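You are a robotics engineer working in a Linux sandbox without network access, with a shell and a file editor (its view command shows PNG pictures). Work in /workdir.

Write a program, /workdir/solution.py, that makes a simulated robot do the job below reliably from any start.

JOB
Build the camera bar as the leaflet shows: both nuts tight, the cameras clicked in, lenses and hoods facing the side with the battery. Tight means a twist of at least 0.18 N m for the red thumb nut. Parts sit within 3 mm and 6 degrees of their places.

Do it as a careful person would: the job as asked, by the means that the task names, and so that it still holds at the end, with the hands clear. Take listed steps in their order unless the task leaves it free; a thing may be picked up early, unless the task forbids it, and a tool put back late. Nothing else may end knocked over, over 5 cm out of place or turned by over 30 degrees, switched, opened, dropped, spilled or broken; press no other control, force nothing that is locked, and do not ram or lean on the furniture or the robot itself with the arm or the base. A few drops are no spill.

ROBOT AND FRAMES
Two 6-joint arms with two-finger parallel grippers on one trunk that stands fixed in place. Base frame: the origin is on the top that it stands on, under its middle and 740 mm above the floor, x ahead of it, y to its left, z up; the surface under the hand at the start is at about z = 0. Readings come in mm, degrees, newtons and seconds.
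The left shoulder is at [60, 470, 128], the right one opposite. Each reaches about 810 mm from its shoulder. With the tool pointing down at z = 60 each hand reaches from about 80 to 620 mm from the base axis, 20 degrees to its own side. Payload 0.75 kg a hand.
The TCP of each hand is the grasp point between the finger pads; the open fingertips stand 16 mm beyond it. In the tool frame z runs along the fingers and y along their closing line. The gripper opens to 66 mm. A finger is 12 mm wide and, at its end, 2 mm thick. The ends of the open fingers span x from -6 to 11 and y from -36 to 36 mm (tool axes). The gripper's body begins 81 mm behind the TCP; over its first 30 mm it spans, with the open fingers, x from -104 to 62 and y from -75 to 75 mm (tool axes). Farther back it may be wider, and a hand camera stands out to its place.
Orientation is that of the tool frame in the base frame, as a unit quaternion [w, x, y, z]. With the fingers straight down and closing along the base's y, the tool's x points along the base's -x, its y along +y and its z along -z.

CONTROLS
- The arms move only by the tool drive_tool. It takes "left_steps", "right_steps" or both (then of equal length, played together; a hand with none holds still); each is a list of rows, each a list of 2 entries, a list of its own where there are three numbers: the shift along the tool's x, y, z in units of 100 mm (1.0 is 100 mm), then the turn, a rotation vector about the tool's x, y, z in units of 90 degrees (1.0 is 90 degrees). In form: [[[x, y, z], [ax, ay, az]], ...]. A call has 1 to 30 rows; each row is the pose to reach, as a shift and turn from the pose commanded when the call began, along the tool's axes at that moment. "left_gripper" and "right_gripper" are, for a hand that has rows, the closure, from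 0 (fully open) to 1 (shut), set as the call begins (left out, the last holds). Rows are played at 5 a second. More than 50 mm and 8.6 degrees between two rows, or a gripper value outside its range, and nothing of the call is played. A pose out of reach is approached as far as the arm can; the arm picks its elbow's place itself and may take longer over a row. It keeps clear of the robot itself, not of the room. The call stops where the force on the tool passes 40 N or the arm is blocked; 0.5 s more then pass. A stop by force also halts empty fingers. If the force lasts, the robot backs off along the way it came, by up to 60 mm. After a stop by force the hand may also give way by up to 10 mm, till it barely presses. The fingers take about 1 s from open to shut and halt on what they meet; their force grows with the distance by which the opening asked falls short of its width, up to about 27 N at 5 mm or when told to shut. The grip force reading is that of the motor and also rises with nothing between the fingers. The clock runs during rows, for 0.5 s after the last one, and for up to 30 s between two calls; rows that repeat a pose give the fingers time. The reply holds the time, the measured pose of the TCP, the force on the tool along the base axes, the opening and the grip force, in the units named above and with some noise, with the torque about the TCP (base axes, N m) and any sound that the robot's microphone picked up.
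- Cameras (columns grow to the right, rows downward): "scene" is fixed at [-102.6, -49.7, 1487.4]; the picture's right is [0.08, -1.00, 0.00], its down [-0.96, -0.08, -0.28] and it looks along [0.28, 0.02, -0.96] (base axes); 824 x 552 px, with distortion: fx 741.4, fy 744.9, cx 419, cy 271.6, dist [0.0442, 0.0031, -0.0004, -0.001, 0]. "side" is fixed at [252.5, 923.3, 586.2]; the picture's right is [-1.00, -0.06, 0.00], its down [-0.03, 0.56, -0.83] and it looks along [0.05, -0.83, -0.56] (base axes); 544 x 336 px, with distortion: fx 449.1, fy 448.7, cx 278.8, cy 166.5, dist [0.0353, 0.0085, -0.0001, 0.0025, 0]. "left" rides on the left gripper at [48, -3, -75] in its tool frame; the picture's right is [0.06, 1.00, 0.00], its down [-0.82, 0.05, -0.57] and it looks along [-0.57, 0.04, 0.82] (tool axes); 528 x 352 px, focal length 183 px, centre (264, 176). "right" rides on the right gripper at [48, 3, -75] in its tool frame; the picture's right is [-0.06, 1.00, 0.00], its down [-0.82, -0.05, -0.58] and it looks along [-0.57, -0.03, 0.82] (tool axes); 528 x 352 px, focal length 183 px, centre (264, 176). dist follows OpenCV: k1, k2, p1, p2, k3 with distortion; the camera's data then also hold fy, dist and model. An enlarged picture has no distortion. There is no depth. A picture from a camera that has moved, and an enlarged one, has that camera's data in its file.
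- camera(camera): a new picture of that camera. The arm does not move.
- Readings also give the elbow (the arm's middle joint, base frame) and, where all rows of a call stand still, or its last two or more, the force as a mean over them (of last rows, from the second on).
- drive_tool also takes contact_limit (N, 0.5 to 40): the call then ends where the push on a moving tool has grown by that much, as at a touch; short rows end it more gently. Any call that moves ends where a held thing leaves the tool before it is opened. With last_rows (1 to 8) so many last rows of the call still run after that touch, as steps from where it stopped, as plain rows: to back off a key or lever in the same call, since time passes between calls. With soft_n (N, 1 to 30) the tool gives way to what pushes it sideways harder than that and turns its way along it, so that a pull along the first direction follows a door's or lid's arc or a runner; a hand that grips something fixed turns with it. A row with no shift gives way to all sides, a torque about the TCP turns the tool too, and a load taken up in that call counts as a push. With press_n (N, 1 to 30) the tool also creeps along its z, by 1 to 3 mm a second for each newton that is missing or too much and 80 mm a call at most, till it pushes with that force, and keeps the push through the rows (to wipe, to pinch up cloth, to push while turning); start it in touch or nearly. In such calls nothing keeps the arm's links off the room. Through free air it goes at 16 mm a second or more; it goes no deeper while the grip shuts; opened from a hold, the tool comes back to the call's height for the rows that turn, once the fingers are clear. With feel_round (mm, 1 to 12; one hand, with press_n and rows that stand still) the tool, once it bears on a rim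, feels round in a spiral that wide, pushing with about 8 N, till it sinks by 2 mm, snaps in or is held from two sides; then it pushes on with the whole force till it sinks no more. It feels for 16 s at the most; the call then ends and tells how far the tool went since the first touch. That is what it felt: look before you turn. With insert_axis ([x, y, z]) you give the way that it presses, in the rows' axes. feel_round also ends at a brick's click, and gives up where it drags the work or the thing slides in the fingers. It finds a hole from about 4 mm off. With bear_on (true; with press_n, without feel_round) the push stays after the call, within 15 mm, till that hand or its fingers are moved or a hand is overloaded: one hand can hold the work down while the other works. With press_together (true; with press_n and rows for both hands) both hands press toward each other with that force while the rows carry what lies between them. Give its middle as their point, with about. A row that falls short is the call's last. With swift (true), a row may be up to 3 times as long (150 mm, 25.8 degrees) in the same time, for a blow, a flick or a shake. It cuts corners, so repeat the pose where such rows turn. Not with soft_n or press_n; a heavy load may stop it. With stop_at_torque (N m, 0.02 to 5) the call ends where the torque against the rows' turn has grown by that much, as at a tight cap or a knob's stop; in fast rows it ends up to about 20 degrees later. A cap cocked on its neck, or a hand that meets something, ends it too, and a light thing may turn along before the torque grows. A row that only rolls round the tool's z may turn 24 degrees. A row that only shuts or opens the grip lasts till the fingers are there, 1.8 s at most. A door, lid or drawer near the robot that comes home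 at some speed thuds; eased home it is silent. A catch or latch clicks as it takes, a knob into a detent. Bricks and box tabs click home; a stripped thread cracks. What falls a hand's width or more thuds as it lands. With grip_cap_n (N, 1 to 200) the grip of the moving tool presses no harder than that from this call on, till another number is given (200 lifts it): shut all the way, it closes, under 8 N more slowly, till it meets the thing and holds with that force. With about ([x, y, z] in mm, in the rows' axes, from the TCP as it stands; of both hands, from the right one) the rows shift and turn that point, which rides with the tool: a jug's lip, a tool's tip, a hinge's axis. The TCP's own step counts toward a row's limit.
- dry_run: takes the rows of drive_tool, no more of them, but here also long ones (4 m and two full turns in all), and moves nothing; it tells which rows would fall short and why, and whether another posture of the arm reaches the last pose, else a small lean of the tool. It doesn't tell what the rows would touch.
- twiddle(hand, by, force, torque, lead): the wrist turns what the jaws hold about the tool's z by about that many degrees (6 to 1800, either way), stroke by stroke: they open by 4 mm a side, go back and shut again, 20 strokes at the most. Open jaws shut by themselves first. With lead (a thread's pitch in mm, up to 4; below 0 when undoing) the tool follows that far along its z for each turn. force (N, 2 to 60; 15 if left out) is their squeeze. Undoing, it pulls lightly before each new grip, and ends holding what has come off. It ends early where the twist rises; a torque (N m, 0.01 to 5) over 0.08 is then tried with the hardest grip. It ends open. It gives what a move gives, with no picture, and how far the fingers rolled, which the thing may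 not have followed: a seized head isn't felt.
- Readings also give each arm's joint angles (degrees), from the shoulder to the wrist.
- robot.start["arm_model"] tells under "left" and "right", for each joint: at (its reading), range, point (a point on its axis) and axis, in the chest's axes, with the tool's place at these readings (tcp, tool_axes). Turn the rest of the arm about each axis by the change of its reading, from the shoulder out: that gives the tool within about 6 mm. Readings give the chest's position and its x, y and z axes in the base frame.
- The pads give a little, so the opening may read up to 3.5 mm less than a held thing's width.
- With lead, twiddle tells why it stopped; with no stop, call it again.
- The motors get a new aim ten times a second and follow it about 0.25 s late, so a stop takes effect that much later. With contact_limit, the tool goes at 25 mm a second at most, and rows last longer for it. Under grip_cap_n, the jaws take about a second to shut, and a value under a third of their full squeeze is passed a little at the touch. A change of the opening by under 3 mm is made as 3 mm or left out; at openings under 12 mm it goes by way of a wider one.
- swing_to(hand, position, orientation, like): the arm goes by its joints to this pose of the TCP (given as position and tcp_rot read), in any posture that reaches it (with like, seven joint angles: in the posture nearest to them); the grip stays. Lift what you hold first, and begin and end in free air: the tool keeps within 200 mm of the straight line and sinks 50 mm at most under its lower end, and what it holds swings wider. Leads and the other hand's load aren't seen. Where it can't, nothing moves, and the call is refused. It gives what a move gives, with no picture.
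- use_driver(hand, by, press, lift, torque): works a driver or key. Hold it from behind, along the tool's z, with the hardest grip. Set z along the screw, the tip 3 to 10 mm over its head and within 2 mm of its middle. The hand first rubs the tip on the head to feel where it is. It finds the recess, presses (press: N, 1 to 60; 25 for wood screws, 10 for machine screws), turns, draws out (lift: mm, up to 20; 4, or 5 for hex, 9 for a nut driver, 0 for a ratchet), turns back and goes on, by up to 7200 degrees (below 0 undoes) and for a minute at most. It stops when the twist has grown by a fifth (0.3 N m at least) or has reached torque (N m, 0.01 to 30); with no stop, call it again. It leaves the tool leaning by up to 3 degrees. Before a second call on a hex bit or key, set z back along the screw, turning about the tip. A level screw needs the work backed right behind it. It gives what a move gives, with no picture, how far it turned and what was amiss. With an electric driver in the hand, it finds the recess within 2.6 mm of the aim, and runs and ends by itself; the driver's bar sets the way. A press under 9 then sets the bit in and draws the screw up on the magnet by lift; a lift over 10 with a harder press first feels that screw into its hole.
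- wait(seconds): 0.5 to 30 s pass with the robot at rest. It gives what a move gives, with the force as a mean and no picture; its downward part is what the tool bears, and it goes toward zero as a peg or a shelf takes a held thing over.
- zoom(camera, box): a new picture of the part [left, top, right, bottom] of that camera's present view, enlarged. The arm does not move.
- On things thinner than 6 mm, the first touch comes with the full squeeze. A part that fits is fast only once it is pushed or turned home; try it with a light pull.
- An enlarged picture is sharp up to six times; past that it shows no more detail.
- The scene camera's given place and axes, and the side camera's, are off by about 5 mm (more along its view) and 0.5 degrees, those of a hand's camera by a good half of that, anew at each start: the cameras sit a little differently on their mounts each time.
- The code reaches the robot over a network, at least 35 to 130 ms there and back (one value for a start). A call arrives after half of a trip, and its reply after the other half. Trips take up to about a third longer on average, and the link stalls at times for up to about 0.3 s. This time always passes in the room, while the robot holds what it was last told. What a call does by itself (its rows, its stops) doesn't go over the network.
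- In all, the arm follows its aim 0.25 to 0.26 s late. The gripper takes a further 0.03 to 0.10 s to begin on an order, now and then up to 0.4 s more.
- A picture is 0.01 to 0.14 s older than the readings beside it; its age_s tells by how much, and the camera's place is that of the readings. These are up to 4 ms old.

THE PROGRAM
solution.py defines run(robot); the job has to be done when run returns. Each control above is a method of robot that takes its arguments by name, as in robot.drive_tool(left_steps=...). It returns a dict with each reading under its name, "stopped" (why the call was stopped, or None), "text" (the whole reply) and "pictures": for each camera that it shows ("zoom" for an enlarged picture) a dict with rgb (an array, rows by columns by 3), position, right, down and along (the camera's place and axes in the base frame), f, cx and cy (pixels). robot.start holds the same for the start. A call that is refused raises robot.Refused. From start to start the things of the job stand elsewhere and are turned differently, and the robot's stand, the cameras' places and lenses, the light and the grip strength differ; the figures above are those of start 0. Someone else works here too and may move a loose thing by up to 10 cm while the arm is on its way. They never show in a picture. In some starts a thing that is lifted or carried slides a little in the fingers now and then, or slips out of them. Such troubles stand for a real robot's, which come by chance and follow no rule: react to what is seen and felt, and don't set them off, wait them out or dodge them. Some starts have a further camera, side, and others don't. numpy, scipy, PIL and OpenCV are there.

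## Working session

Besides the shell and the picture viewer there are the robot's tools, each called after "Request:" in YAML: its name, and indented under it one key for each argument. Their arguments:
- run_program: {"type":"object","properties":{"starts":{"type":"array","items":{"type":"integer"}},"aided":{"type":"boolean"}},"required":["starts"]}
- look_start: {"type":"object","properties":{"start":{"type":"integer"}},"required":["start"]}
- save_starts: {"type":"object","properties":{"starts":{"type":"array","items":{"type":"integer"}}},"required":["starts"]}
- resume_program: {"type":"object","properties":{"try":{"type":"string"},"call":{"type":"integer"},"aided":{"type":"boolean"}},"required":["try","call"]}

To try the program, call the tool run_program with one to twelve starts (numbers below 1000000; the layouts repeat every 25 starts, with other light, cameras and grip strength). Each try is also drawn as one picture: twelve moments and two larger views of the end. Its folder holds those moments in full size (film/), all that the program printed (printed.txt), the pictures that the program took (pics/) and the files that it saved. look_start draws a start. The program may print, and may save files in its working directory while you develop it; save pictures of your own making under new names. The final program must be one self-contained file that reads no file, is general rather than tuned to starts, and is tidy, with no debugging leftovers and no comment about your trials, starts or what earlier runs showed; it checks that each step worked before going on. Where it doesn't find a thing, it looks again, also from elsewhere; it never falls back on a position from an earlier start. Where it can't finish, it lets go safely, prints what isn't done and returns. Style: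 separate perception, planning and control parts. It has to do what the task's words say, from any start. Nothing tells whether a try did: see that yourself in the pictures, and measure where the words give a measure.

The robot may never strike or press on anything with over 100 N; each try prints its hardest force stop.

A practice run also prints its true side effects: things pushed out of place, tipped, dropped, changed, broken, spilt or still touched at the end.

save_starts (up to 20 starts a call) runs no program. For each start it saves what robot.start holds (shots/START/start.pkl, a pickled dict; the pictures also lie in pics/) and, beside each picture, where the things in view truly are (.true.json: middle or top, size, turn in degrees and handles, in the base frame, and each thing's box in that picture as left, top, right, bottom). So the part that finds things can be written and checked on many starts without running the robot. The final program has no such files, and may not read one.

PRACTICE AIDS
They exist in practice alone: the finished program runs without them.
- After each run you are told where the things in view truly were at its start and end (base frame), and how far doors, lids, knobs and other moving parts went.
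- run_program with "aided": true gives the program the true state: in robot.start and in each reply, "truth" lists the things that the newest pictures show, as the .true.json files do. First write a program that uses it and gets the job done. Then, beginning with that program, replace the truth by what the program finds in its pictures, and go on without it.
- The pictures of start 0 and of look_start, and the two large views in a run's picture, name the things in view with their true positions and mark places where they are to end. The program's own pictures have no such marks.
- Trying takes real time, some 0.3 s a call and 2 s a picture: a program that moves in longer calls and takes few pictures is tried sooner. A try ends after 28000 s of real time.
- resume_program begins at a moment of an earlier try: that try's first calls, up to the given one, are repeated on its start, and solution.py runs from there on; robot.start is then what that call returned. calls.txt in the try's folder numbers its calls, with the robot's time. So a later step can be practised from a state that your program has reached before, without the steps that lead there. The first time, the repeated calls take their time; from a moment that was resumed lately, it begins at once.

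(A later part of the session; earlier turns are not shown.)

View /workdir/runs/039_start11/film.png

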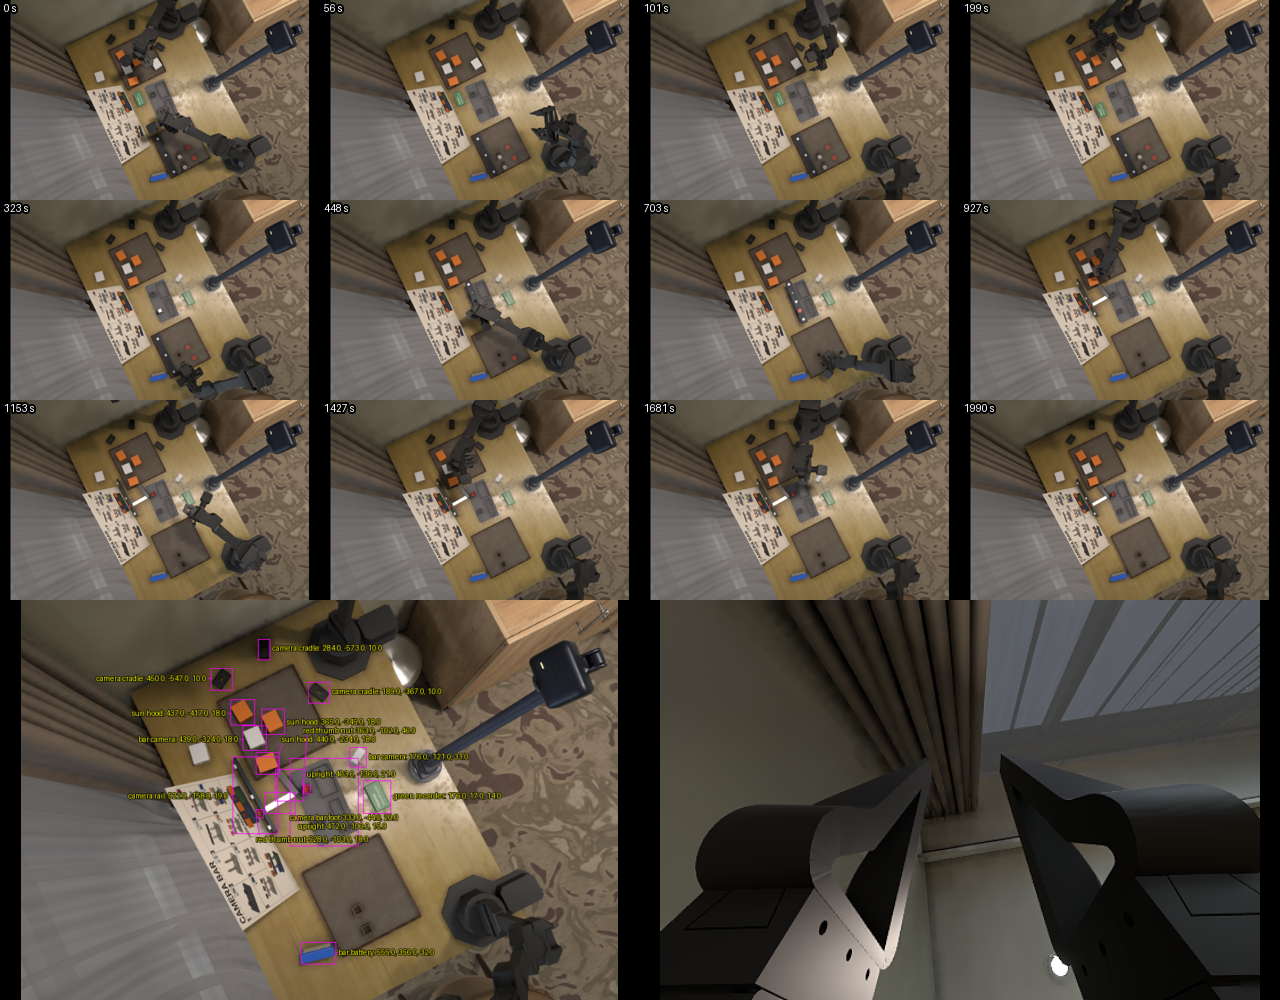

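```bash
cd /workdir; sed -n 355,420p runs/039_start11/log.txt | cut -c1-170; grep -A1 -E "^(42[4-9]|43[0-3]) " runs/039_start11/replies.txt | grep -v '^--' | sed 's/left_position.*right_position/R/; s/right_joint.*//' | cut -c1-330
```

```text
 392    neighbour tray 0.35 22.21 [-0.25 -2.62 0.1 -0.06 -0.04 0.06]
 393    settle [3.54 4.31 2.26 0.57 -0.07 -0.26]
 394    settle [3.49 3.99 2.28 0.48 -0.15 -0.2]
 396   grip 23.30 25.50 [-3.69 -3.94 -2.19 -0.54 -0.06 0.38]
 399   held 0.74 43.72 [-3.07 -0.64 0.19 -0.02 -1.63 -0.31]
 399   plan nut [127.76 134.7 32] right cost 0.4 last tilt -/7 end [362 -100 126] w 25.5
 399   travel right [48 30 59 5 97 -143] 3
 400 == checkpoint over nut sim 769 s, real 927 s, cpu 105 s
 402   held 0.80 43.38 [0.19 -0.02 -0.5 0.4 -0.49 -0.29]
 402   build 0.76 226.83 [-0.78 0.2 -1.27 -0.34 -0.82 0.1]
 402   refine rail 2 0.78 144.41 [-0.16 0.04 -0.06 -0.01 0.29 0.05]
 402   refine foot 1 0.78 62.36 [0.08 0.06 -0.02 -0.01 0.21 -0.13]
 402   refine upright 1 0.63 14.74 [0.05 -0.52 0 0.13 0.01 -0.18]
 402   line up 4.69 1.74
 405   held 0.79 44.00 [-0.05 0.04 -0.12 0.11 0.06 -0.29]
 405   build 0.77 233.99 [-0.05 -0.12 0.53 0.03 0.05 -0.05]
 405   refine rail 2 0.78 154.23 [-0.08 0.01 -0.04 -0.02 0.14 0.03]
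 405   refine foot 1 0.77 59.16 [0.06 -0.04 0.03 -0.01 0.16 0.09]
 405   refine upright 1 0.64 12.61 [0.4 -0.02 0 -0.1 0.05 0.13]
 405   line up 5.33 0.67
 408   held 0.81 43.98 [-0.17 -0.1 0.12 0.04 -0.34 -0.22]
 408   build 0.79 238.39 [-0.1 0.01 -0.06 0.03 0.07 -0.04]
 408   refine rail 2 0.79 157.41 [-0.06 0.01 -0.05 -0.07 0.07 0.05]
 408   refine foot 1 0.79 60.09 [0.02 -0.02 0.01 0.01 0.17 0.04]
 408   refine upright 1 0.68 13.64 [-0.1 0.06 -0 0.11 -0 -0.04]
 408   line up 4.61 1.02
 411   held 0.80 44.02 [-0.08 0.03 0.07 -0.13 -0.12 -0.13]
 411   build 0.79 235.72 [-0.12 -0.02 -0.11 0.01 0.03 0.01]
 411   refine rail 2 0.79 155.48 [-0.04 0.01 -0.04 -0.05 0.01 0.04]
 411   refine foot 1 0.79 59.11 [-0.02 -0 0.01 -0.03 0.13 0]
 411   refine upright 1 0.68 11.95 [-0.03 0.08 -0 0.09 0 0]
 411   line up 3.78 1.02
 413    settle [2.81 3.05 3.23 0.68 -0.66 -0.16]
 414    settle [2.52 2.01 3.38 0.48 -0.59 0.23]
 415    settle [1.78 2.22 3.48 0.73 -0.27 -0.06]
 416    settle [1.86 2.46 3.46 0.77 -0.34 -0.05]
 417    settle [1.56 2.35 3.63 0.73 -0.37 -0.02]
 418    settle [0.56 1.9 2.26 0.14 -0.44 0.07]
 420   landed [0 0] [-0.44 -1.29 0.4] [5.7 5.6 20.2]
 421   landed [0 0] [-0.28 -1.74 0.37] [-1.7 -1.6 9.7]
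 422    settle [1.62 4.11 3.8 0.42 -0.23 0.19]
 423    settle [2.94 2.63 3.86 0.5 -0.29 -0.05]
 424    settle [2.8 2.58 3.83 0.5 -0.29 -0.05]
 425    settle [2.74 2.51 3.83 0.48 -0.28 -0.05]
 426    settle [2.68 2.56 3.83 0.47 -0.29 -0.04]
 427    settle [2.6 2.56 3.76 0.5 -0.32 -0.04]
 429     ! drive_tool stopped in row 8 (right hand): the held thing left the tool; the commanded pose is now the measured one ['heard: thud']
 429 MISHAP the right hand was stopped (stopped in row 8 (right hand): the held thing left the tool; the commanded pose is now the measured one) 
 432   travel right [8 -5 35 0 30 0] 2
 433     ! drive_tool stopped in row 6 (right hand): the held thing left the tool; the commanded pose is now the measured one []
 433 MISHAP the right arm was stopped on its way (stopped in row 6 (right hand): the held thing left the tool; the commanded pose is now the measured one) 
 436   travel right [8 -5 35 0 30 0] 2
 449   review build 0.61 [0.24 0.24 0.68 0.11 0.52 -0.03]
 449   review camera 0.95
 449   review camera 1.09
 449   review hood 1.08
 449   review cradle 1.04
 449   review hood 1.12
 449   review battery 0.99
 449   review camera 0.99
 449   review cradle 0.97
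 449   review cradle 0.92
 449   review hood 1.10
 449   review recorder 0.86
 449   found nut 0.96 [165.55 -316.73 18.41] [-0 1 0]
 449 == checkpoint nut sim 824 s, real 1020 s, cpu 113 s
424 drive_tool {} 
    time: 798.7 | R: [368.3, -101.0, 158.7] | right_tcp_rot: [-0.009, 0.997, 0.051, -0.065] | right_wrist_force: [-4.9, -4.4, -0.6] | right_mean force: [-4.95, -4.98, -1.06] | right_ft_torque: [0.11, -0.14, -0.01] | right_width: 22.2 | right_finger_force: 33.1 | 
425 drive_tool {} 
    time: 799.9 | R: [368.4, -100.9, 158.7] | right_tcp_rot: [-0.009, 0.997, 0.051, -0.065] | right_wrist_force: [-4.9, -5.3, 0.0] | right_mean force: [-4.4, -4.3, -0.3] | right_ft_torque: [0.11, -0.12, -0.02] | right_width: 22.2 | right_finger_force: 33.0 | 
426 drive_tool {} 
    time: 801.1 | R: [368.4, -100.9, 158.7] | right_tcp_rot: [-0.009, 0.997, 0.051, -0.065] | right_wrist_force: [-5.5, -4.3, -0.2] | right_mean force: [-4.81, -4.65, -0.95] | right_ft_torque: [0.1, -0.09, -0.05] | right_width: 22.2 | right_finger_force: 32.6 | 
427 drive_tool {} 
    time: 802.3 | R: [368.5, -100.9, 158.7] | right_tcp_rot: [-0.009, 0.997, 0.051, -0.065] | right_wrist_force: [-3.9, -3.7, -0.7] | right_mean force: [-4.16, -4.25, -0.91] | right_ft_torque: [0.08, -0.1, -0.03] | right_width: 22.2 | right_finger_force: 32.6 | 
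428 drive_tool {} 
    time: 803.5 | R: [368.6, -100.9, 158.7] | right_tcp_rot: [-0.009, 0.997, 0.051, -0.065] | right_wrist_force: [-4.3, -3.4, 0.3] | right_mean force: [-4.34, -4.14, -0.18] | right_ft_torque: [0.1, -0.1, -0.02] | right_width: 22.2 | right_finger_force: 33.3 | 
429 drive_tool {} 
    time: 806.0 | R: [367.3, -98.1, 151.3] | right_tcp_rot: [-0.018, 0.996, 0.052, -0.067] | right_wrist_force: [2.6, 3.7, 4.2] | right_mean force: [1.92, 4.65, 9.41] | right_ft_torque: [-0.15, 0.09, 0.02] | right_width: 4.4 | right_finger_force: 32.8 | 
430 drive_tool {'grip_cap_n': 200.0, 'right_gripper': 1.0} 
    time: 807.4 | R: [367.2, -98.1, 151.3] | right_tcp_rot: [-0.018, 0.996, 0.052, -0.067] | right_wrist_force: [2.1, 2.9, 2.9] | right_mean force: [2.27, 3.14, 2.72] | right_ft_torque: [-0.07, 0.11, 0.05] | right_width: 4.4 | right_finger_force: 33.2 | 
431 drive_tool {} 
    time: 810.0 | R: [372.2, -96.9, 194.5] | right_tcp_rot: [-0.018, 0.996, 0.052, -0.067] | right_wrist_force: [-7.0, -6.8, -7.8] | right_mean force: [-7.82, -7.16, -7.72] | right_ft_torque: [0.15, -0.09, -0.06] | right_width: 4.4 | right_finger_force: 33.4 | 
432 swing_to {'hand': 'right', 'position': [371.18349608790726, -96.3159716512728, 205.9065034716123], 'orientation': [-0.02591774678049905, 0.9964669770331035, 0.05170030329743031, -0.0609008433708765], 'like': [47.3434159362379, 29.35864556342961, 0.0, 52.28817566881824, 7.142051211973085, 101.19600058942784, -137.382257171699
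    time: 810.8 | R: [372.2, -96.8, 194.6] | right_tcp_rot: [-0.019, 0.996, 0.05, -0.067] | right_wrist_force: [-2.6, -3.0, -3.2] | right_ft_torque: [0.15, -0.07, 0.01] | right_width: 4.4 | right_finger_force: 33.0 | 
433 drive_tool {} 
    time: 812.9 | R: [428.4, -106.7, 244.5] | right_tcp_rot: [-0.112, 0.982, -0.15, 0.019] | right_wrist_force: [4.2, 4.6, 4.0] | right_ft_torque: [-0.12, 0.15, 0.02] | right_width: 0.0 | right_finger_force: 25.2 | 
```

```bash
cd /workdir; cat > /tmp/a.py <<'EOF'
import numpy as np,glob
np.set_printoptions(precision=2,suppress=True,linewidth=200)
for f in sorted(glob.glob('/workdir/runs/039_*/lags.txt')):
    d=np.loadtxt(f); q,m,l=d[:,:6],d[:,6:12],d[:,12:]
    print(f.split('/')[3])
    for k in (1,2):
        s=''
        for sign in (-1,1):
            x=l[(m[:,k]*sign>1.0),k]; s+=' %s n=%d'%(np.percentile(x,[0,5,50,95,100]),len(x))
        print('   j%d'%k,s)
EOF
python3 /tmp/a.py; grep -n "" runs/039_start11/lags.txt | awk '$1 ~ /:4[6-9]\./ || $1 ~ /:50\./' | head -24 | cut -c1-170
```

```text
039_start11
   j1  [-3.4  -3.16 -1.6  -0.81 -0.68] n=107 [-1.36 -0.83 -0.17  0.63  1.1 ] n=118
   j2  [-4.46 -2.8  -0.73  0.59  2.56] n=120 [-3.64 -0.71  0.04  0.54  1.18] n=113
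039_start2
   j1  [-3.88 -3.1  -1.86 -0.96 -0.49] n=76 [-1.12 -0.61 -0.08  0.4   0.52] n=116
   j2  [-2.46 -1.64 -0.89  0.08  1.68] n=131 [-1.68 -0.5   0.07  0.49  0.95] n=95
039_start25
   j1  [-3.76 -3.19 -1.79 -0.88 -0.35] n=68 [-1.65 -0.63 -0.09  0.33  0.94] n=97
   j2  [-3.78 -2.3  -0.94  0.48  1.14] n=96 [-1.08 -0.62  0.1   0.84  1.43] n=99
039_start31
   j1  [-2.83 -2.53 -1.53 -0.95 -0.6 ] n=69 [-0.88 -0.52 -0.06  0.36  0.71] n=90
   j2  [-1.84 -1.35 -0.79  0.41  0.85] n=101 [-0.4  -0.26  0.07  0.43  0.69] n=94
039_start33
   j1  [-4.25 -4.05 -1.97 -0.89 -0.56] n=82 [-2.56 -1.44 -0.2   0.19  0.94] n=86
   j2  [-2.44 -1.68 -0.49  2.05  3.59] n=94 [-0.95 -0.21  0.61  2.7   3.13] n=158
039_start35
   j1  [-3.58 -3.37 -1.82 -0.89 -0.62] n=56 [-1.43 -0.58 -0.06  0.38  1.3 ] n=81
   j2  [-4.39 -2.86 -0.99 -0.27  0.4 ] n=82 [-2.47 -1.22  0.06  0.39  0.96] n=74
039_start37
   j1  [-3.63 -3.18 -1.77 -0.78 -0.52] n=82 [-1.05 -0.57 -0.06  0.28  0.74] n=128
   j2  [-2.11 -1.66 -0.95 -0.2   0.66] n=142 [-1.04 -0.59 -0.03  0.46  1.12] n=116
039_start4
   j1  [-3.08 -2.77 -1.76 -0.98 -0.66] n=70 [-0.95 -0.51 -0.08  0.27  0.4 ] n=92
   j2  [-1.98 -1.44 -0.81 -0.19  0.15] n=79 [-0.54 -0.25  0.02  0.29  0.47] n=91
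039_start8
   j1  [-3.84 -3.18 -1.56 -0.58 -0.12] n=72 [-2.83 -0.7  -0.01  0.95  1.3 ] n=96
   j2  [-4.04 -2.86 -0.91  0.56  4.39] n=83 [-2.37 -0.88  0.09  0.6   0.94] n=87
039_start9
   j1  [-4.79 -3.97 -1.79 -0.63  0.15] n=83 [-2.84 -1.52 -0.19  0.7   2.92] n=143
   j2  [-6.53 -2.9  -0.56  1.49  4.28] n=120 [-0.56 -0.38  0.19  2.76  4.14] n=122
35:47.125 43.809 44.093 -2.933 83.181 -35.875 0.0 8.0 0.0 0.0 -4.0 0.0 0.141 -0.109 -0.512 -0.116 0.071 0.097
139:46.726 29.686 59.828 6.919 95.747 -139.694 -9.777 1.325 -1.362 -0.913 0.94 -9.796 0.055 0.361 -2.151 -0.126 0.654 0.12
140:47.449 28.641 61.697 5.602 94.388 -138.585 0.978 -0.749 0.4 -1.032 -1.006 1.206 0.33 -1.654 -2.019 0.007 0.676 0.591
141:47.527 28.927 61.138 5.588 94.923 -138.415 0.162 0.599 -2.012 0.389 0.835 0.285 0.224 0.725 -2.803 0.543 1.064 0.632
142:47.55 29.005 61.004 5.703 94.918 -138.086 0.066 0.16 -1.204 0.366 0.091 0.284 0.203 0.513 -2.42 0.492 0.896 0.502
143:47.289 29.245 60.928 6.083 95.111 -137.987 -0.028 0.0 -0.939 0.389 0.0 0.0 0.153 0.272 -2.213 0.313 0.703 0.403
144:47.523 28.893 62.032 6.118 94.02 -138.297 0.234 -0.23 0.1 0.0 -1.166 -0.151 0.17 -1.828 -1.553 0.278 0.254 0.118
145:47.52 28.92 62.004 6.241 93.798 -137.921 0.0 0.122 -0.909 0.0 -0.17 0.152 0.173 0.526 -2.231 0.155 0.363 0.312
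146:47.631 29.004 61.856 5.815 93.853 -138.09 0.0 0.096 -0.881 -0.156 0.052 -0.224 0.062 0.442 -2.084 0.063 0.796 -0.055
147:47.609 29.016 61.84 5.837 93.934 -138.097 -0.109 0.0 -0.734 0.27 0.0 0.0 -0.108 0.429 -2.067 0.553 0.715 -0.048
148:47.568 29.069 61.787 5.888 93.921 -138.11 -0.087 0.0 -0.717 0.247 -0.085 0.0 -0.089 0.377 -2.014 0.564 0.253 -0.035
149:47.322 28.938 61.732 6.306 93.723 -138.284 -0.046 -0.053 -0.664 0.197 -0.071 0.0 0.146 -1.873 -1.959 0.196 0.433 0.138
150:47.369 28.787 61.693 5.889 93.018 -138.489 0.143 0.0 0.0 -0.095 -0.49 0.0 0.267 -1.722 -1.921 0.182 0.545 0.344
151:47.414 28.505 62.732 5.991 93.214 -138.104 0.165 1.106 -2.659 0.0 2.298 0.0 0.334 1.014 -3.177 0.025 1.577 0.335
152:47.657 28.671 62.476 5.984 93.401 -138.093 0.139 0.585 -1.733 0.097 0.683 0.0 0.125 0.849 -2.827 0.465 1.295 0.324
153:47.651 28.7 62.421 5.981 93.426 -138.094 -0.105 0.419 -1.477 0.104 0.495 0.0 -0.103 0.82 -2.772 0.495 1.271 0.325
154:47.65 28.708 62.407 5.981 93.415 -138.094 -0.099 0.39 -1.422 0.107 0.471 0.0 -0.127 0.811 -2.758 0.521 1.281 0.325
155:47.633 28.708 62.408 6.001 93.416 -138.1 -0.098 0.381 -1.408 0.107 0.481 0.0 -0.133 0.811 -2.759 0.529 1.281 0.331
156:47.626 28.753 62.324 5.997 93.492 -138.101 -0.08 0.381 -1.409 0.087 0.481 0.0 -0.147 0.767 -2.674 0.554 1.205 0.332
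157:47.619 28.78 62.292 5.996 93.502 -138.104 -0.073 0.337 -1.324 0.091 0.405 0.0 -0.158 0.739 -2.642 0.577 1.195 0.335
184:49.416 24.062 67.505 2.847 88.003 -107.77 13.847 26.33 -29.646 0.621 17.774 -175.263 0.283 -0.359 -0.438 -0.036 -0.225 -0.003
185:49.456 24.647 60.105 2.811 95.189 -107.793 0.0 0.251 -2.624 0.0 2.42 0.0 0.243 -0.419 -0.441 0.001 0.017 0.02
187:49.978 21.88 71.173 1.479 83.776 43.097 43.133 27.764 35.56 -0.436 55.819 39.403 0.243 0.095 -0.81 -0.181 0.773 0.405
188:49.498 22.868 70.381 2.707 85.094 42.788 -0.42 0.782 -0.977 1.25 1.028 -0.113 -0.104 -0.322 -0.626 0.177 0.009 0.109
```

```bash
cd /workdir; cat > /tmp/a.py <<'EOF'
import numpy as np,glob,sys
np.set_printoptions(precision=2,suppress=True,linewidth=200)
d=np.loadtxt('/workdir/runs/%s/lags.txt'%sys.argv[1]); q,m,l=d[:,:6],d[:,6:12],d[:,12:]
for i in range(int(sys.argv[2]),int(sys.argv[3])):
    if np.abs(m[i]).max()>2: print(i,q[i].round().astype(int),m[i].round().astype(int),l[i])
EOF
python3 /tmp/a.py 039_start11 108 142; grep -n "def joints" -B2 -A12 src/a_geometry.py; grep -n "def solve" -A32 src/a_geometry.py
```

```text
110 [ -57   43   39    0   93 -160] [   0    0    0    0    0 -320] [-0.05 -1.29  0.13  0.05 -0.23 -0.21]
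113 [ -57   43   39    0   93 -160] [   0    0    0    0    0 -320] [-0.09 -1.32  0.34  0.04 -0.36 -0.25]
116 [-57  43  40   0  93 -10] [   0    0    0    0    0 -158] [-0.03 -1.59 -0.4  -0.05 -0.06 -0.15]
120 [-57  45  29   0 101  26] [ 0  1 -4  0  3  0] [-0.02 -0.7  -0.2   0.   -0.01 -0.14]
121 [-25 -13 127   1  62 -54] [ 32 -57  98   0 -39 -80] [ 0.21 -1.64  0.37 -0.06 -0.32 -0.18]
122 [-26  -9 132   2  53 -54] [-1  2  2  1 -3  0] [-0.42 -0.17  0.19  0.14 -0.23 -0.18]
123 [-27  -2 135   3  44 -53] [ 0  2  1  0 -3  0] [ 0.1   0.09 -0.07  0.28  0.09 -0.37]
126 [-26  -8 133   2  51 -53] [ 0 -2 -1  0  3  0] [ 0.   -1.36 -0.83  0.14  0.25 -0.18]
127 [-79   6 118   0  54  72] [ 0  4  4  0 -9  0] [-0.04 -0.22  0.21 -0.01 -0.41 -0.04]
128 [-78   8 121  -2  47  74] [ 1  1  1 -1 -3  1] [ 0.28 -0.19  0.18 -0.24 -0.42  0.1 ]
130 [-77   4 119  -2  53  74] [ 0 -2 -1  0  3  0] [ 0.03 -1.52 -0.97  0.22  0.36 -0.23]
131 [-9 -6 34  2 28 -1] [ 69  -9 -84   2 -26 -74] [ 0.36 -1.48 -0.09 -0.72 -0.74  0.38]
132 [82 46 43  3 80 -2] [76 55  4 -1 53 -5] [-0.    0.93 -3.64  0.13  1.26 -0.16]
138 [  47   30   60    7   96 -140] [-10   1  -1  -1   1 -10] [ 0.06  0.36 -2.15 -0.13  0.65  0.12]
140 [  48   29   61    6   95 -138] [ 0  1 -2  0  1  0] [ 0.22  0.72 -2.8   0.54  1.06  0.63]
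302-        self.senses = np.array([sense, 1, 1, sense, 1, sense])
303-
304:    def joints(self, reading):
305-        """The joint angles that agree best with the rounded readings of the joints and of the tool's pose."""
306-        rounded = np.array(reading[self.hand + "_joint angles"])[[0, 1, 3, 4, 5, 6]] * self.senses
307-        spin = Rotation.from_quat(np.roll(reading[self.hand + "_tcp_rot"], -1)).as_matrix()
308-        miss = twist_between(self.forward(rounded), frame(spin, reading[self.hand + "_position"]))
309-        jacobian, noise = self.jacobian(rounded), np.diag([0.09] * 3 + [0.04] * 3) / 0.03
310-        return rounded + jacobian.T @ np.linalg.solve(jacobian @ jacobian.T + noise ** 2, miss)
311-
312-    def jacobian(self, q, point=(0, 0, 0)):
313-        """The twist at a point of the tool for a degree of each joint."""
314-        here, *moved = self.forward(q + 0.01 * np.eye(7, 6, -1)) @ shift(*point)
315-        return np.array([twist_between(here, pose) for pose in moved]).T / 0.01
316-
347:    def solve(self, tool):
348-        """The joint angles for any array of tool poses; a pose beyond reach gives a stretched elbow."""
349-        tool = inverse(self.shoulder) @ tool
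350-        wrist = tool[..., :3, 3] - tool[..., :3, 2] * self.HAND
351-        upper, fore = np.linalg.norm(self.UPPER_ARM), self.FOREARM
352-        crook = np.degrees(np.arctan2(self.UPPER_ARM[0], self.UPPER_ARM[2]))
353-        span = np.clip(np.linalg.norm(wrist, axis=-1), 20.0, upper + fore - 1e-6)
354-        rise = np.degrees(np.arctan2(wrist[..., 2], np.hypot(wrist[..., 0], wrist[..., 1])))
355-        waist = np.degrees(np.arctan2(wrist[..., 1], wrist[..., 0]))
356-        shoulder = 90 - rise - crook - np.degrees(np.arccos((upper ** 2 + span ** 2 - fore ** 2) / (2 * upper * span)))
357-        elbow = 180 + crook - np.degrees(np.arccos((upper ** 2 + fore ** 2 - span ** 2) / (2 * upper * fore)))
358-        forearm = self._spin(2, waist) @ self._spin(1, shoulder + elbow - 90)
359-        m = np.swapaxes(forearm, -1, -2) @ tool[..., :3, :3] @ self.LINK_TO_TOOL.T
360-        hand = np.degrees([np.arctan2(m[..., 1, 0], -m[..., 2, 0]), np.arccos(np.clip(m[..., 0, 0], -1, 1)),
361-                           np.arctan2(m[..., 0, 1], m[..., 0, 2])])
362-        return np.stack([waist, shoulder, elbow, *hand], axis=-1)
363-
364-    def room(self, q):
365-        """How many degrees are left to a joint's limit, or till the wrist is over the waist; not below zero in use."""
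366-        upper, fore = np.radians(q[..., 1]), np.radians(q[..., 1] + q[..., 2])
367-        out = self.UPPER_ARM[0] * np.cos(upper) + self.UPPER_ARM[2] * np.sin(upper) + self.FOREARM * np.sin(fore)
368-        return np.minimum(np.minimum(q - self.LOW, self.HIGH - q).min(axis=-1), (out - 70) / 4)
369-
```

```bash
cd /workdir; grep -n "MISHAP\|checkpoint\|! " runs/039_start9/log.txt | cut -c1-150 | sed -n 8,60p; L=$(grep -n MISHAP runs/039_start9/log.txt | sed -n 3p | cut -d: -f1); sed -n "$((L-14)),$((L+1))p" runs/039_start9/log.txt | cut -c1-150; grep -B1 "out of reach" runs/039_start9/replies.txt | sed 's/left_position.*right_position/R/' | cut -c1-700 | sed -n '1,2p;7,8p'
```

```text
249: 243 == checkpoint over rail sim 445 s, real 596 s, cpu 107 s
270: 262 == checkpoint nut sim 466 s, real 620 s, cpu 110 s
289: 275 == checkpoint over nut sim 493 s, real 651 s, cpu 117 s
329: 343     ! drive_tool stopped in row 9 (left hand): the torque grew by the amount asked; the commanded pose is now the measured one []
335: 358 == checkpoint nut sim 715 s, real 894 s, cpu 119 s
354: 373 == checkpoint over nut sim 750 s, real 935 s, cpu 127 s
390: 438     ! drive_tool stopped in row 9 (left hand): the torque grew by the amount asked; the commanded pose is now the measured one []
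394: 450 == checkpoint cradle sim 970 s, real 1201 s, cpu 129 s
419: 466 == checkpoint over cradle sim 1011 s, real 1247 s, cpu 136 s
601: 647 MISHAP the cradle does not go in 
614: 662 == checkpoint cradle sim 1310 s, real 1628 s, cpu 143 s
618: 664 == checkpoint over cradle sim 1321 s, real 1639 s, cpu 143 s
758: 795 == checkpoint cradle sim 1549 s, real 1933 s, cpu 148 s
775: 809 == checkpoint over cradle sim 1580 s, real 1971 s, cpu 155 s
801: 826 == checkpoint cradle sim 1600 s, real 2002 s, cpu 158 s
816: 840 == checkpoint over cradle sim 1628 s, real 2031 s, cpu 161 s
845: 857 == checkpoint camera sim 1647 s, real 2062 s, cpu 164 s
864: 873 == checkpoint over camera sim 1680 s, real 2096 s, cpu 170 s
886: 889     ! drive_tool None ['heard: snap']
891: 893 == checkpoint camera sim 1711 s, real 2146 s, cpu 171 s
912: 908 == checkpoint over camera sim 1745 s, real 2182 s, cpu 177 s
946: 926     ! drive_tool None ['heard: snap']
951: 930 == checkpoint camera sim 1773 s, real 2234 s, cpu 181 s
995: 967 == checkpoint over camera sim 1852 s, real 2318 s, cpu 196 s
1017: 982     ! drive_tool None ['heard: snap']
1022: 986 == checkpoint hood sim 1881 s, real 2367 s, cpu 198 s
1057:1026 == checkpoint over hood sim 1956 s, real 2437 s, cpu 206 s
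1117:1068 == checkpoint hood sim 2007 s, real 2519 s, cpu 212 s
1135:1085 == checkpoint over hood sim 2042 s, real 2550 s, cpu 214 s
1159:1101 == checkpoint hood sim 2062 s, real 2582 s, cpu 217 s
1167:1108 MISHAP the right hand was stopped (a pose is out of reach) 
1175:1123 == checkpoint hood sim 2085 s, real 2608 s, cpu 220 s
1183:1130 MISHAP the right hand was stopped (a pose is out of reach) 
1191:1145 == checkpoint hood sim 2110 s, real 2635 s, cpu 223 s
1199:1152 MISHAP the right hand was stopped (a pose is out of reach) 
1207:1167 == checkpoint hood sim 2135 s, real 2661 s, cpu 225 s
1215:1174 MISHAP the right hand was stopped (a pose is out of reach) 
1223:1189 == checkpoint hood sim 2157 s, real 2686 s, cpu 228 s
1231:1196 MISHAP the right hand was stopped (a pose is out of reach) 
1239:1211 == checkpoint hood sim 2181 s, real 2712 s, cpu 231 s
1247:1218 MISHAP the right hand was stopped (a pose is out of reach) 
1255:1233 == checkpoint hood sim 2204 s, real 2737 s, cpu 234 s
1263:1240 MISHAP the right hand was stopped (a pose is out of reach) 
1271:1255 == checkpoint hood sim 2227 s, real 2765 s, cpu 237 s
1279:1262 MISHAP the right hand was stopped (a pose is out of reach) 
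1287:1277 == checkpoint hood sim 2250 s, real 2794 s, cpu 240 s
1295:1284 MISHAP the right hand was stopped (a pose is out of reach) 
1097   down [0.82 1.1 0.55 0.03 0.01 0.01] [2.2 8.7 6.1]
1099   drawn back 0 [0.32 -0.48 -0.63 -0.29 -0.06 0.09]
1101   build 0.81 456.27 [0.13 0.07 -0.2 0.15 0.11 0.03]
1101   refine rail 10 0.76 179.65 [0.01 0.01 -0.06 0.01 0.03 0.01]
1101   refine foot 1 0.84 273.63 [-0.01 -0.02 0.08 0.04 -0.06 -0.02]
1101   seat 0.87 104.98 [-0.29 -1.09 0.94 -0.28 -0.31 -0.15]
1101 == checkpoint hood sim 2062 s, real 2582 s, cpu 217 s
1101   plan hood [223.64 -523.34 14.55] right cost 13.3 last tilt 5/5 end [138 7 174] w 49.5
1101   travel right [-9 -35 144 -5 70 -107] 2
1104   inspect hood 0.86 103.54 [-0.04 0.23 0.97 0.27 0.06 -0.04]
1104    neighbour tray 0.75 57.87 [1.2 -4.77 0.04 0.11 -0.13 -0.69]
1104   plan hood [223.62 -523.17 14.47] right cost 13.3 last tilt 4/5 end [138 7 174] w 49.5
1107   inspect hood 0.79 132.75 [0.02 -0.02 0.92 -0.17 0.1 0.04]
1107    neighbour tray 0.74 61.26 [0.31 2.91 -0.36 -0.34 -0.02 -0.12]
1108 MISHAP the right hand was stopped (a pose is out of reach) 
1110   travel right [8 -5 35 0 30 0] 3
151 drive_tool {} 
    time: 308.4 | R: [220.5, -524.3, 61.2] | right_tcp_rot: [0.048, 0.784, -0.617, 0.042] | right_wrist_force: [0.5, -0.6, 3.6] | right_ft_torque: [0.02, 0.17, -0.02] | right_width: 58.0 | right_finger_force: 0.0 | right_joint angles: [-10.3, -28.8, 0.0, 151.0, -8.6, 56.4, -109.3] | right_elbow: [-31.0, -453.2, 420.0] | right hand out of reach, approached as far as the arm can: row 5 (row 5: the arm would meet the robot's body; short by 5.0 mm and 0.0 degrees) | right joints allow a turn about the tool's z of: [0.0, -60.0] | chest position: [-0.0, 0.1, 128.0] | chest axes: [[1.0, 0.0, 0.0], [0.0, 1.0, 0.0], [0.0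, 0.0, 1.0]]
1130 drive_tool {} 
    time: 2100.1 | R: [220.2, -525.0, 61.9] | right_tcp_rot: [0.05, 0.785, -0.616, 0.043] | right_wrist_force: [-0.4, -1.6, 3.8] | right_ft_torque: [0.06, 0.12, -0.01] | right_width: 58.0 | right_finger_force: 0.0 | right_joint angles: [-10.2, -28.7, 0.0, 150.9, -8.9, 56.5, -109.1] | right_elbow: [-31.0, -454.0, 420.2] | right hand out of reach, approached as far as the arm can: row 5 (row 5: the arm would meet the robot's body; short by 5.0 mm and 0.0 degrees) | right joints allow a turn about the tool's z of: [0.0, -60.0] | chest position: [-0.0, 0.1, 128.0] | chest axes: [[1.0, 0.0, 0.0], [0.0, 1.0, 0.0], [0.0, 0.0, 1.0]]
```

```bash
cd /workdir; for s in 2 33 37 4 25 8; do echo "=== $s"; grep -n "MISHAP\|! " runs/039_start$s/log.txt | grep -v "heard: \(snap\|click\)" | cut -c1-130; done; cat src/g_planner.py | sed -n 95,330p
```

```text
=== 2
250: 281     ! drive_tool stopped in row 13 (left hand): the torque grew by the amount asked; the commanded pose is now the measur
271: 307 MISHAP the nut is not where it was 
447: 462 MISHAP the nut does not go in 
586: 581 MISHAP the nut does not go in 
617: 603 MISHAP the nut is not as it was 
703: 708     ! drive_tool stopped in row 8 (right hand): the torque grew by the amount asked; the commanded pose is now the measur
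=== 33
285: 312     ! drive_tool stopped in row 10 (right hand): the torque grew by the amount asked; the commanded pose is now the measu
519: 540 MISHAP the nut does not go in 
585: 616     ! drive_tool stopped in row 9 (left hand): the held thing left the tool; the commanded pose is now the measured one [
601: 666     ! drive_tool stopped in row 26 (left hand): the torque grew by the amount asked; the commanded pose is now the measur
=== 37
117: 129 MISHAP the cradle cannot be taken as it lies 
153: 148 MISHAP the cradle is not where it was 
331: 332     ! drive_tool stopped in row 11 (left hand): the torque grew by the amount asked; the commanded pose is now the measur
395: 433     ! drive_tool stopped in row 7 (right hand): the torque grew by the amount asked; the commanded pose is now the measur
704: 718 MISHAP the cradle does not go in 
849: 847 MISHAP the cradle does not go in 
1139:1083     ! drive_tool stopped in row 5 (right hand): the held thing left the tool; the commanded pose is now the measured one
1140:1083 MISHAP the right arm was stopped on its way (stopped in row 5 (right hand): the held thing left the tool; the commanded 
1191:1127     ! drive_tool stopped in row 8 (right hand): the held thing left the tool; the commanded pose is now the measured one
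1192:1127 MISHAP the right hand was stopped (stopped in row 8 (right hand): the held thing left the tool; the commanded pose is no
1351:1259 MISHAP the hood is not as it was 
=== 4
293: 328     ! drive_tool stopped in row 6 (right hand): the torque grew by the amount asked; the commanded pose is now the measur
382: 450     ! drive_tool stopped in row 8 (right hand): the torque grew by the amount asked; the commanded pose is now the measur
442: 498 MISHAP the cradle is not where it was 
1034: 986 MISHAP the recorder does not go in 
=== 25
270: 304     ! drive_tool stopped in row 8 (left hand): the torque grew by the amount asked; the commanded pose is now the measure
314: 358     ! drive_tool stopped in row 14 (left hand): the torque grew by the amount asked; the commanded pose is now the measur
343: 443     ! drive_tool stopped in row 22 (left hand): the torque grew by the amount asked; the commanded pose is now the measur
988:1009 MISHAP the battery does not go down 
=== 8
284: 330     ! drive_tool stopped in row 8 (right hand): the torque grew by the amount asked; the commanded pose is now the measur
369: 430     ! drive_tool stopped in row 16 (left hand): the torque grew by the amount asked; the commanded pose is now the measur
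388: 489     ! drive_tool stopped in row 28 (left hand): the torque grew by the amount asked; the commanded pose is now the measur
876: 870 MISHAP the fingers did not shut on the hood 

# ======================================================================================
# PLANNING: grasps, and where to set a part down to grasp it anew
# ======================================================================================

PINCH = 9.0 * Z

# For each kind: the axis along which the fingers close, its width there, and the points to pinch, best first.
GRIPS = {
    UPRIGHT: [(1, 20.0, [(0, 0, 78), (0, 0, 58)])],
    RAIL: [(1, 36.0, [(0, 0, 9.5), (0, 0, 11), (0, 0, 12.5), (0, 0, 13.5)])],
    NUT: [(1, 25.5, [(0, 0, 10), (0, 0, 12), (0, 0, 5)])],
    CRADLE: [(1, 34.8, [(0, 0, 11), (0, 0, 14), (0, 0, 7), (14, 0, 11)]), (0, 58.8, [(0, 0, 13), (0, 0, 10), (0, 0, 7)])],
    CAMERA: [(0, 52.0, [(0, 0, 42), (0, 0, 31), (0, 0, 20)]), (1, 28.0, [(0, 0, 44), (0, 0, 31), (0, 0, 18)])],
    HOOD: [(0, 58.8, [(0, 4, 15), (0, 4, 11)])],
    BATTERY: [(1, 28.0, [(x, 0, 50) for x in (5, 0, 10, 15, 20)] + [(0, 0, 32), (0, 0, 14)])],
    RECORDER: [(1, 50.0, [(0, 0, 20)] + [(x, 0, 22.5) for x in (0, 12, 6, 18)] + [(0, 0, 8)])],
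}
AWKWARD_GRIPS = {CAMERA: [(2, 62.0, [(0, 0, 31)])], HOOD: [(1, 49.5, [(0, 0, 19)])]}


class Grasp:
    """A pose of the tool in a part's frame, with the part's width between the fingers."""

    def __init__(self, pose, width, cost=0.0):
        self.pose, self.width, self.cost = pose, width, cost
        self.opening = min(width + 9.0, 66.0)


def grasps_of(kind, awkward):
    """The grasps all round a kind; the awkward ones, across it or by the fingertips, are for where there is little room."""
    angles = [a + b for a in (0, 90, 180, 270) for b in (0, 5, 10, 15, 22, 30, 38, 45, 52, 60, 68, 75, 80, 85)]
    grasps = []
    for order, (axis, width, points) in enumerate(GRIPS[kind] + awkward * AWKWARD_GRIPS.get(kind, [])):
        across, cost = (turn(2, 90), np.eye(4), turn(0, 90))[axis], 0.4 * order if order < len(GRIPS[kind]) else 3.0
        for (rank, point), angle, flip in itertools.product(enumerate(points), angles, (0, 180)):
            pose = shift(*point) @ across @ turn(1, angle) @ turn(2, flip) @ shift(*-PINCH)
            for back in (0, 5, 10) if awkward else (0,):
                if not back or (np.abs(apply(pose, (0, 0, 11 - back)) - kind.middle) < kind.size / 2).all():
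                    grasps.append(Grasp(pose @ shift(z=-back), width, cost + 0.25 * rank + 0.4 * back))
    return grasps


class Transfer:
    """One carry: the hand takes the part, seen as lying at start, with a grasp and sets it down at end."""

    def __init__(self, hand, grasp, start, end, last, cost):
        self.hand, self.grasp, self.start, self.end, self.last, self.cost = hand, grasp, start, end, last, cost


class Station:
    """A pose at which a part is taken or set down, with the cost of each hand and grasp there.

    rise is how far the part is lifted there, back how far the open hand draws back, tilt how far it may lean,
    and gate a shift by which the lifted part comes in.
    """

    RISE, CLEAR = 34.0, 34.0

    def __init__(self, planner, pose, rise=RISE, back=42.0, tilt=62.0, weight=1.0, gate=np.eye(4)):
        self.planner, self.rise, self.back, self.gate, self.checked = planner, rise, back, gate, False
        self.poses = pose @ np.array(planner.kind.symmetries)
        self.tools = self.poses[:, None] @ planner.poses
        self.costs = np.full((len(HANDS),) + self.tools.shape[:2], np.inf)
        lean = np.degrees(np.arccos(np.clip(-self.tools[..., 2, 2], -1, 1)))
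        usable = (lean <= tilt) & (np.abs(self.tools[..., 2, 1]) < 0.6)
        tools = self.tools[usable]
        lever = apply(pose, planner.kind.middle) - tools[:, :3, 3] - tools[:, :3, :3] @ PINCH
        cost = weight * (lean[usable] / 35) ** 2 + np.linalg.norm(lever[:, :2], axis=1) / 25
        for index, hand in enumerate(HANDS):
            kinematics = planner.world.kinematics[hand]
            room = kinematics.room(kinematics.solve(self.key_poses(tools)))
            self.costs[index][usable] = np.where(room.min(axis=0) > 1.5, cost + np.maximum(1 - room[0] / 22, 0) ** 2 * 1.5, np.inf)
        for hand, tool in planner.world.shunned:
            self.costs[HANDS.index(hand)] += np.clip(1.2 - self.distances(tool) / 30, 0, 1.2)

    def distances(self, tool):
        """How far each grasp's tool is from a pose, a degree counting for about as much as a mm."""
        return np.linalg.norm((self.tools - tool)[..., :3, :] * (50, 50, 50, 1), axis=(-2, -1))

    def key_poses(self, tools):
        keys = [tools, tools @ shift(z=-self.back), shift(z=self.rise) @ tools]
        return np.array(keys + [self.gate @ key for key in keys[1:] if self.gate[:3, 3].any()])

    def check(self, obstacles, least=1.0):
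        """Rules out the grasps with which the robot's boxes come nearer than least to an obstacle or the parked arm.

        Those that leave the fingers little room get dearer, and so do those near the base, which the robot may refuse.
        """
        self.checked, planner = True, self.planner
        part = planner.kind.boxes.at(self.poses[0])
        for (index, hand), opening in itertools.product(enumerate(HANDS), set(planner.openings)):
            which = np.isfinite(self.costs[index]) & (planner.openings == opening)
            if not which.any():
                continue
            tools, fingers = self.tools[which], gripper_boxes(opening)
            router = Router(planner.world.kinematics[hand], fingers, Boxes.join(obstacles, planner.parked[hand]))
            keys = self.key_poses(tools)
            between = np.concatenate([keys, [tools @ shift(z=-self.back / 2), shift(z=self.rise / 2) @ tools]])
            joints = router.kinematics.solve(between)
            free = (router.clearance(joints).min(axis=0) > least) & (fingers.at(tools).clearance(part) > 1.9)
            roomy = fingers.grown(np.array([4, 4, -1])).at(tools).clearance(obstacles[1:])
            cramped = np.clip(-roomy / 4, 0, 1) + (40 - router.own_room(joints[:3], 40.0).min(axis=0)) / 8
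            self.costs[index][which] += np.where(free, cramped, np.inf)

    def favour(self, hand, tool):
        """Makes all grasps dearer but those of this hand with the tool near this pose."""
        self.costs += 1.5
        self.costs[HANDS.index(hand)] -= np.clip(1.5 - self.distances(tool) / 12, 0, 1.5)

    @property
    def best(self):
        """The cost of each hand and grasp with the best of the part's symmetries."""
        return self.costs.min(axis=1).ravel()


class GraspPlanner:
    """Finds the cheapest chain of carries that brings a part to a step's place.

    held is the hand and grasp that have it now. The first carry only sets the part aside if its step is not yet due,
    or if it is held and still not plain which way round it is.
    """

    REGRASP = 3.0

    def __init__(self, world, thing, step, parked, held=None, awkward=False):
        self.world, self.thing, self.kind, self.step = world, thing, thing.kind, step
        self.parked, self.held, self.awkward, self.unsure = parked, held, awkward, len(thing.options) > 1
        self.early = step is not world.next_step or bool(held) and self.unsure
        self.grasps = ([held[1]] if held else []) + grasps_of(thing.kind, awkward)
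        self.poses = np.array([grasp.pose for grasp in self.grasps])
        self.openings = np.array([grasp.opening for grasp in self.grasps])
        self.own = np.tile([grasp.cost for grasp in self.grasps], len(HANDS))
        self.future = Boxes.join(world.obstacles(thing), *world.boxes_before(step))

    def hemmed_in(self):
        """Whether the room and the grown build will leave hardly any grasp, even with all loose parts gone."""
        start, world = Station(self, self.thing.pose), self.world
        start.check(Boxes.join(world.obstacles(*world.loose(*PARTS)), *world.boxes_before(self.step)))
        return np.isfinite(start.costs).sum() < 6

    def plan(self, near=None):
        """The first carry of the best chain, or None; near is a hand and a pose that it had better keep."""
        if self.held:
            start, first = None, np.full(len(self.own), np.inf)
            first[HANDS.index(self.held[0]) * len(self.grasps)] = 0.0
        else:
            start = Station(self, self.thing.pose)
            start.check(self.world.obstacles(self.thing))
            if near:
                start.favour(*near)
            first = start.best
            if self.unsure:
                covers_spots = np.abs(self.poses[:, :3, 1] @ self.kind.spots[0, 1]) > 0.7
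                first += 6.0 * np.tile(covers_spots, len(HANDS))
        if not np.isfinite(first).any():
            return None
        step = self.step
        goal = Station(self, self.world.place_of(step) @ step.entry, step.depth + 10, Station.CLEAR, step.lean, 2.0,
                       self.world.gate_of(step))
        goal.check(self.future, -1.0 if self.awkward else 1.0)
        direct = None if self.early else self.chain(start, first, goal, [])
        return direct if direct and direct.cost <= 5 else self.chain(start, first, goal, self.free_stations())

    def chain(self, start, first, goal, stations):
        """The first carry of the best chain by way of up to three stations, which are checked only as they are used."""
        fresh = np.tile(np.where((np.arange(len(self.grasps)) == 0) & bool(self.held), np.inf, 0.0), len(HANDS))
        while True:
            values, chain = goal.best + self.own, []
            costs = np.array([station.best for station in stations]).reshape(-1, len(values))
            for level in range(3 if stations else 0):
                onward = costs + values + fresh
                via = costs + onward.min(axis=1, keepdims=True) + self.REGRASP + self.own
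                if self.early and level == 2:
                    values = np.full(len(values), np.inf)
                chain.insert(0, (via.min(axis=0) < values, via.argmin(axis=0), onward.argmin(axis=1)))
                values = np.minimum(values, via.min(axis=0))
            choice = int(np.argmin(first + values))
            if not np.isfinite(first[choice] + values[choice]):
                return None
            used, link = [], choice
            for better, station, onward in chain:
                if better[link]:
                    used.append(stations[station[link]])
                    link = onward[station[link]]
            if all(station.checked for station in used):
                break
            next(station for station in used if not station.checked).check(self.future)
        hand, grasp = divmod(choice, len(self.grasps))
        start, end = (s and s.poses[s.costs[hand, :, grasp].argmin()] for s in (start, (used + [goal])[0]))
        return Transfer(HANDS[hand], self.grasps[grasp], start, end, not used, first[choice] + values[choice])

    def free_stations(self):
        """Stations at free spots of the table and the trays, for the ways in which the part stands well."""
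        kind, world = self.kind, self.world
        fixed = Boxes.join(world.obstacles(self.thing)[1:], *(arm.base() for arm in world.kinematics.values()))
        spots = world.spots(20)
        on_pocket = world.foot.pose @ shift(-25, -30, 28)
        stations = [Station(self, on_pocket)] if kind is RAIL and kind.boxes.at(on_pocket).clearance(fixed) > -1 else []
        overturns = [alike for alike in kind.lookalikes if alike[2, 2] < 0]
        for rest, overturn in itertools.product(kind.rests.values(), [np.eye(4)] + overturns):
            if self.worth_resting(rest @ overturn):
                for yaw in range(0, 360 // len(kind.symmetries), 30):
                    poses = spots @ turn(2, yaw) @ rest @ overturn
                    room = kind.boxes.at(poses).clearance(fixed.above(TRAY_FLOOR + 1), 60.0)
                    stations += [Station(self, poses[k]) for k in self.spread_out(spots, room)]
        return stations

    def worth_resting(self, lying):
        """Whether to set the part down in this way: upright or as it lies, or any way while it is far from upright."""
        up = self.thing.pose[2, :3]
        return lying[2, 2] > 0.9 or lying[2, :3] @ up > 0.9 or up[2] < -0.3 or self.kind is CAMERA and lying[2, 1] > 0.9

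    @staticmethod
    def spread_out(spots, room):
        """The roomiest spots near some points between and before the arms."""
        chosen = set()
        for point in ((200, 0), (170, -130), (170, 130), (330, -200), (330, 200), (380, -370), (380, 370)):
            merit = np.where(room > 14, room - 0.25 * np.linalg.norm(spots[:, :2, 3] - point, axis=1), -np.inf)
            if np.isfinite(merit.max()):
                chosen.add(int(merit.argmax()))
        return chosen
```

```bash
cd /workdir; L=$(grep -n "checkpoint recorder" runs/039_start35/log.txt | head -1 | cut -d: -f1); sed -n "$L,\$p" runs/039_start35/log.txt | grep -v "neighbour\|refine\|review \(cam\|hood\|bat\)" | cut -c1-150 | head -75; ls runs/039_start35/dbg | tail -8
```

```text
 870 == checkpoint recorder sim 1675 s, real 1988 s, cpu 152 s
 870   plan recorder [307.79 202.27 18.11] left cost 2.6 last tilt 10/21 end [284 -106 23] w 50
 870   travel right [8 -5 35 0 30 0] 2
 871   travel left [-50 -0 113 5 59 -28] 2
 874   inspect recorder 0.80 95.00 [0.57 1.76 0.61 0.09 0.08 0.35]
 874   plan recorder [308.38 204.02 18.61] left cost 2.8 last tilt 9/21 end [284 -106 23] w 50
 877   inspect recorder 0.79 94.55 [-0.16 0.42 0.34 0.11 0.19 0.07]
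 878    settle [0.06 -0.7 0.18 0.02 0.08 -0.27]
 879   grip 49.40 50.00 [-0.1 0.9 -0.34 -0.05 -0.1 0.28]
 882   held 0.81 69.15 [-0.09 -0.07 -0.19 0.19 0.06 -0.24]
 882   travel left [-75 53 39 16 74 14] 5
 884 == checkpoint over recorder sim 1707 s, real 2016 s, cpu 154 s
 886   held 0.79 72.37 [0.12 -0.07 -0.12 -0.33 0.28 0.17]
 886   build 0.67 131.59 [4.75 -0.14 -2.58 0.36 0.51 -2]
 886   line up 8.04 0.91
 889   held 0.79 72.57 [-0.13 -0.05 -0 0.22 -0.28 -0.11]
 889   build 0.72 137.61 [3.59 -1.32 -3.15 0.32 0.03 -0.06]
 889   line up 9.89 0.76
 892   held 0.78 68.25 [0.59 -0.04 -0.62 0.43 2.31 -0.2]
 892   build 0.75 163.31 [-6.48 2.14 5.28 -0.55 -0.15 -0.01]
 892   line up 4.31 3.81
 895   held 0.79 65.88 [0.97 -0.16 -0.57 0.14 0.38 0.19]
 895   build 0.76 139.05 [4.01 -0.88 -2.96 0.4 0.24 -0.16]
 895   line up 10.21 1.19
 897    settle [1.62 -1.93 6.3 -0.33 -0.1 -0.12]
 898    settle [1.93 -2.98 8.88 -0.51 -0.26 -0.12]
 899    settle [2.37 -3.09 9.38 -0.56 -0.36 -0.12]
 900    settle [2.37 -3.13 10.79 -0.77 -0.5 -0.27]
 901    settle [2.61 -3.23 10.99 -0.76 -0.54 -0.23]
 902    settle [2.91 -3.37 8.02 -0.85 -0.38 0.3]
 904   landed [0 0] [-0.62 2.66 -7.07] [-1.1 -2.5 5.1]
 907   held 0.78 63.86 [-0.24 -0.14 0.04 0.26 -0.47 -0.32]
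 907   build 0.76 175.57 [-3.04 1.25 2.84 0.01 0.21 -0.32]
 907   down [1.13 1.23 0.64 -0.91 -0.24 -0.64] [4.6 -13.7 5]
 910   drawn back 2 [-2.28 3.24 -6.19 0.94 0.44 -0.18]
 912   drawn back 2 [-0.41 -0.12 -5.71 0.94 0.34 -0.25]
 914   build 0.72 288.97 [-0.5 -0.25 -0.6 -0.32 -0.67 0.15]
 914   seat 0.81 80.47 [-0.69 3.32 5.56 12.76 0.7 -0.75]
 914 MISHAP the recorder does not sit right 
 915   travel left [-8 -5 35 0 30 0] 3
 929   review build 0.67 [-0.62 0.16 0.41 -0.08 -0.06 1.04]
 929   review built hood 1.06
 929   review built hood 1.06
 929   review built hood 1.07
 929   review recorder None
 929 == checkpoint recorder sim 1763 s, real 2122 s, cpu 162 s
 929   plan recorder [282.66 -105.34 32.92] None
 929 MISHAP no recorder can be taken as things lie 
 941   review build 0.67 [0.35 -0.24 -0.06 -0 -0.11 0.4]
 941   review built hood 1.06
 941   review built hood 1.06
 941   review built hood 1.07
 941   review recorder None
 941 == checkpoint recorder sim 1763 s, real 2133 s, cpu 165 s
 941   plan recorder [282.66 -105.34 32.92] None
 941 MISHAP no recorder can be taken as things lie 
 953   review build 0.69 [-0.44 -0.83 0.07 -0.09 -0.23 1.06]
 953   review built hood 1.06
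 953   review built hood 1.03
 953   review built hood 1.07
 953   review recorder None
 953 == checkpoint recorder sim 1763 s, real 2145 s, cpu 168 s
 953   plan recorder [282.66 -105.34 32.92] None
 953 MISHAP no recorder can be taken as things lie 
 965   review build 0.71 [1.28 0.23 -0.36 0.06 -0.42 0.01]
 965   review built hood 1.06
 965   review built hood 1.04
 965   review built hood 1.07
 965   review recorder None
 965 == checkpoint recorder sim 1763 s, real 2157 s, cpu 170 s
 965   plan recorder [282.66 -105.34 32.92] None
 965 MISHAP no recorder can be taken as things lie 
 977   review build 0.70 [-0.06 -0.08 0.12 -0.02 0.03 0.01]
 977   review built hood 1.06
 977   review built hood 1.05
0877_see.jpg
0882_held.jpg
0886_aim.jpg
0889_aim.jpg
0892_aim.jpg
0895_aim.jpg
0907_aim.jpg
0914_seat.jpg
```

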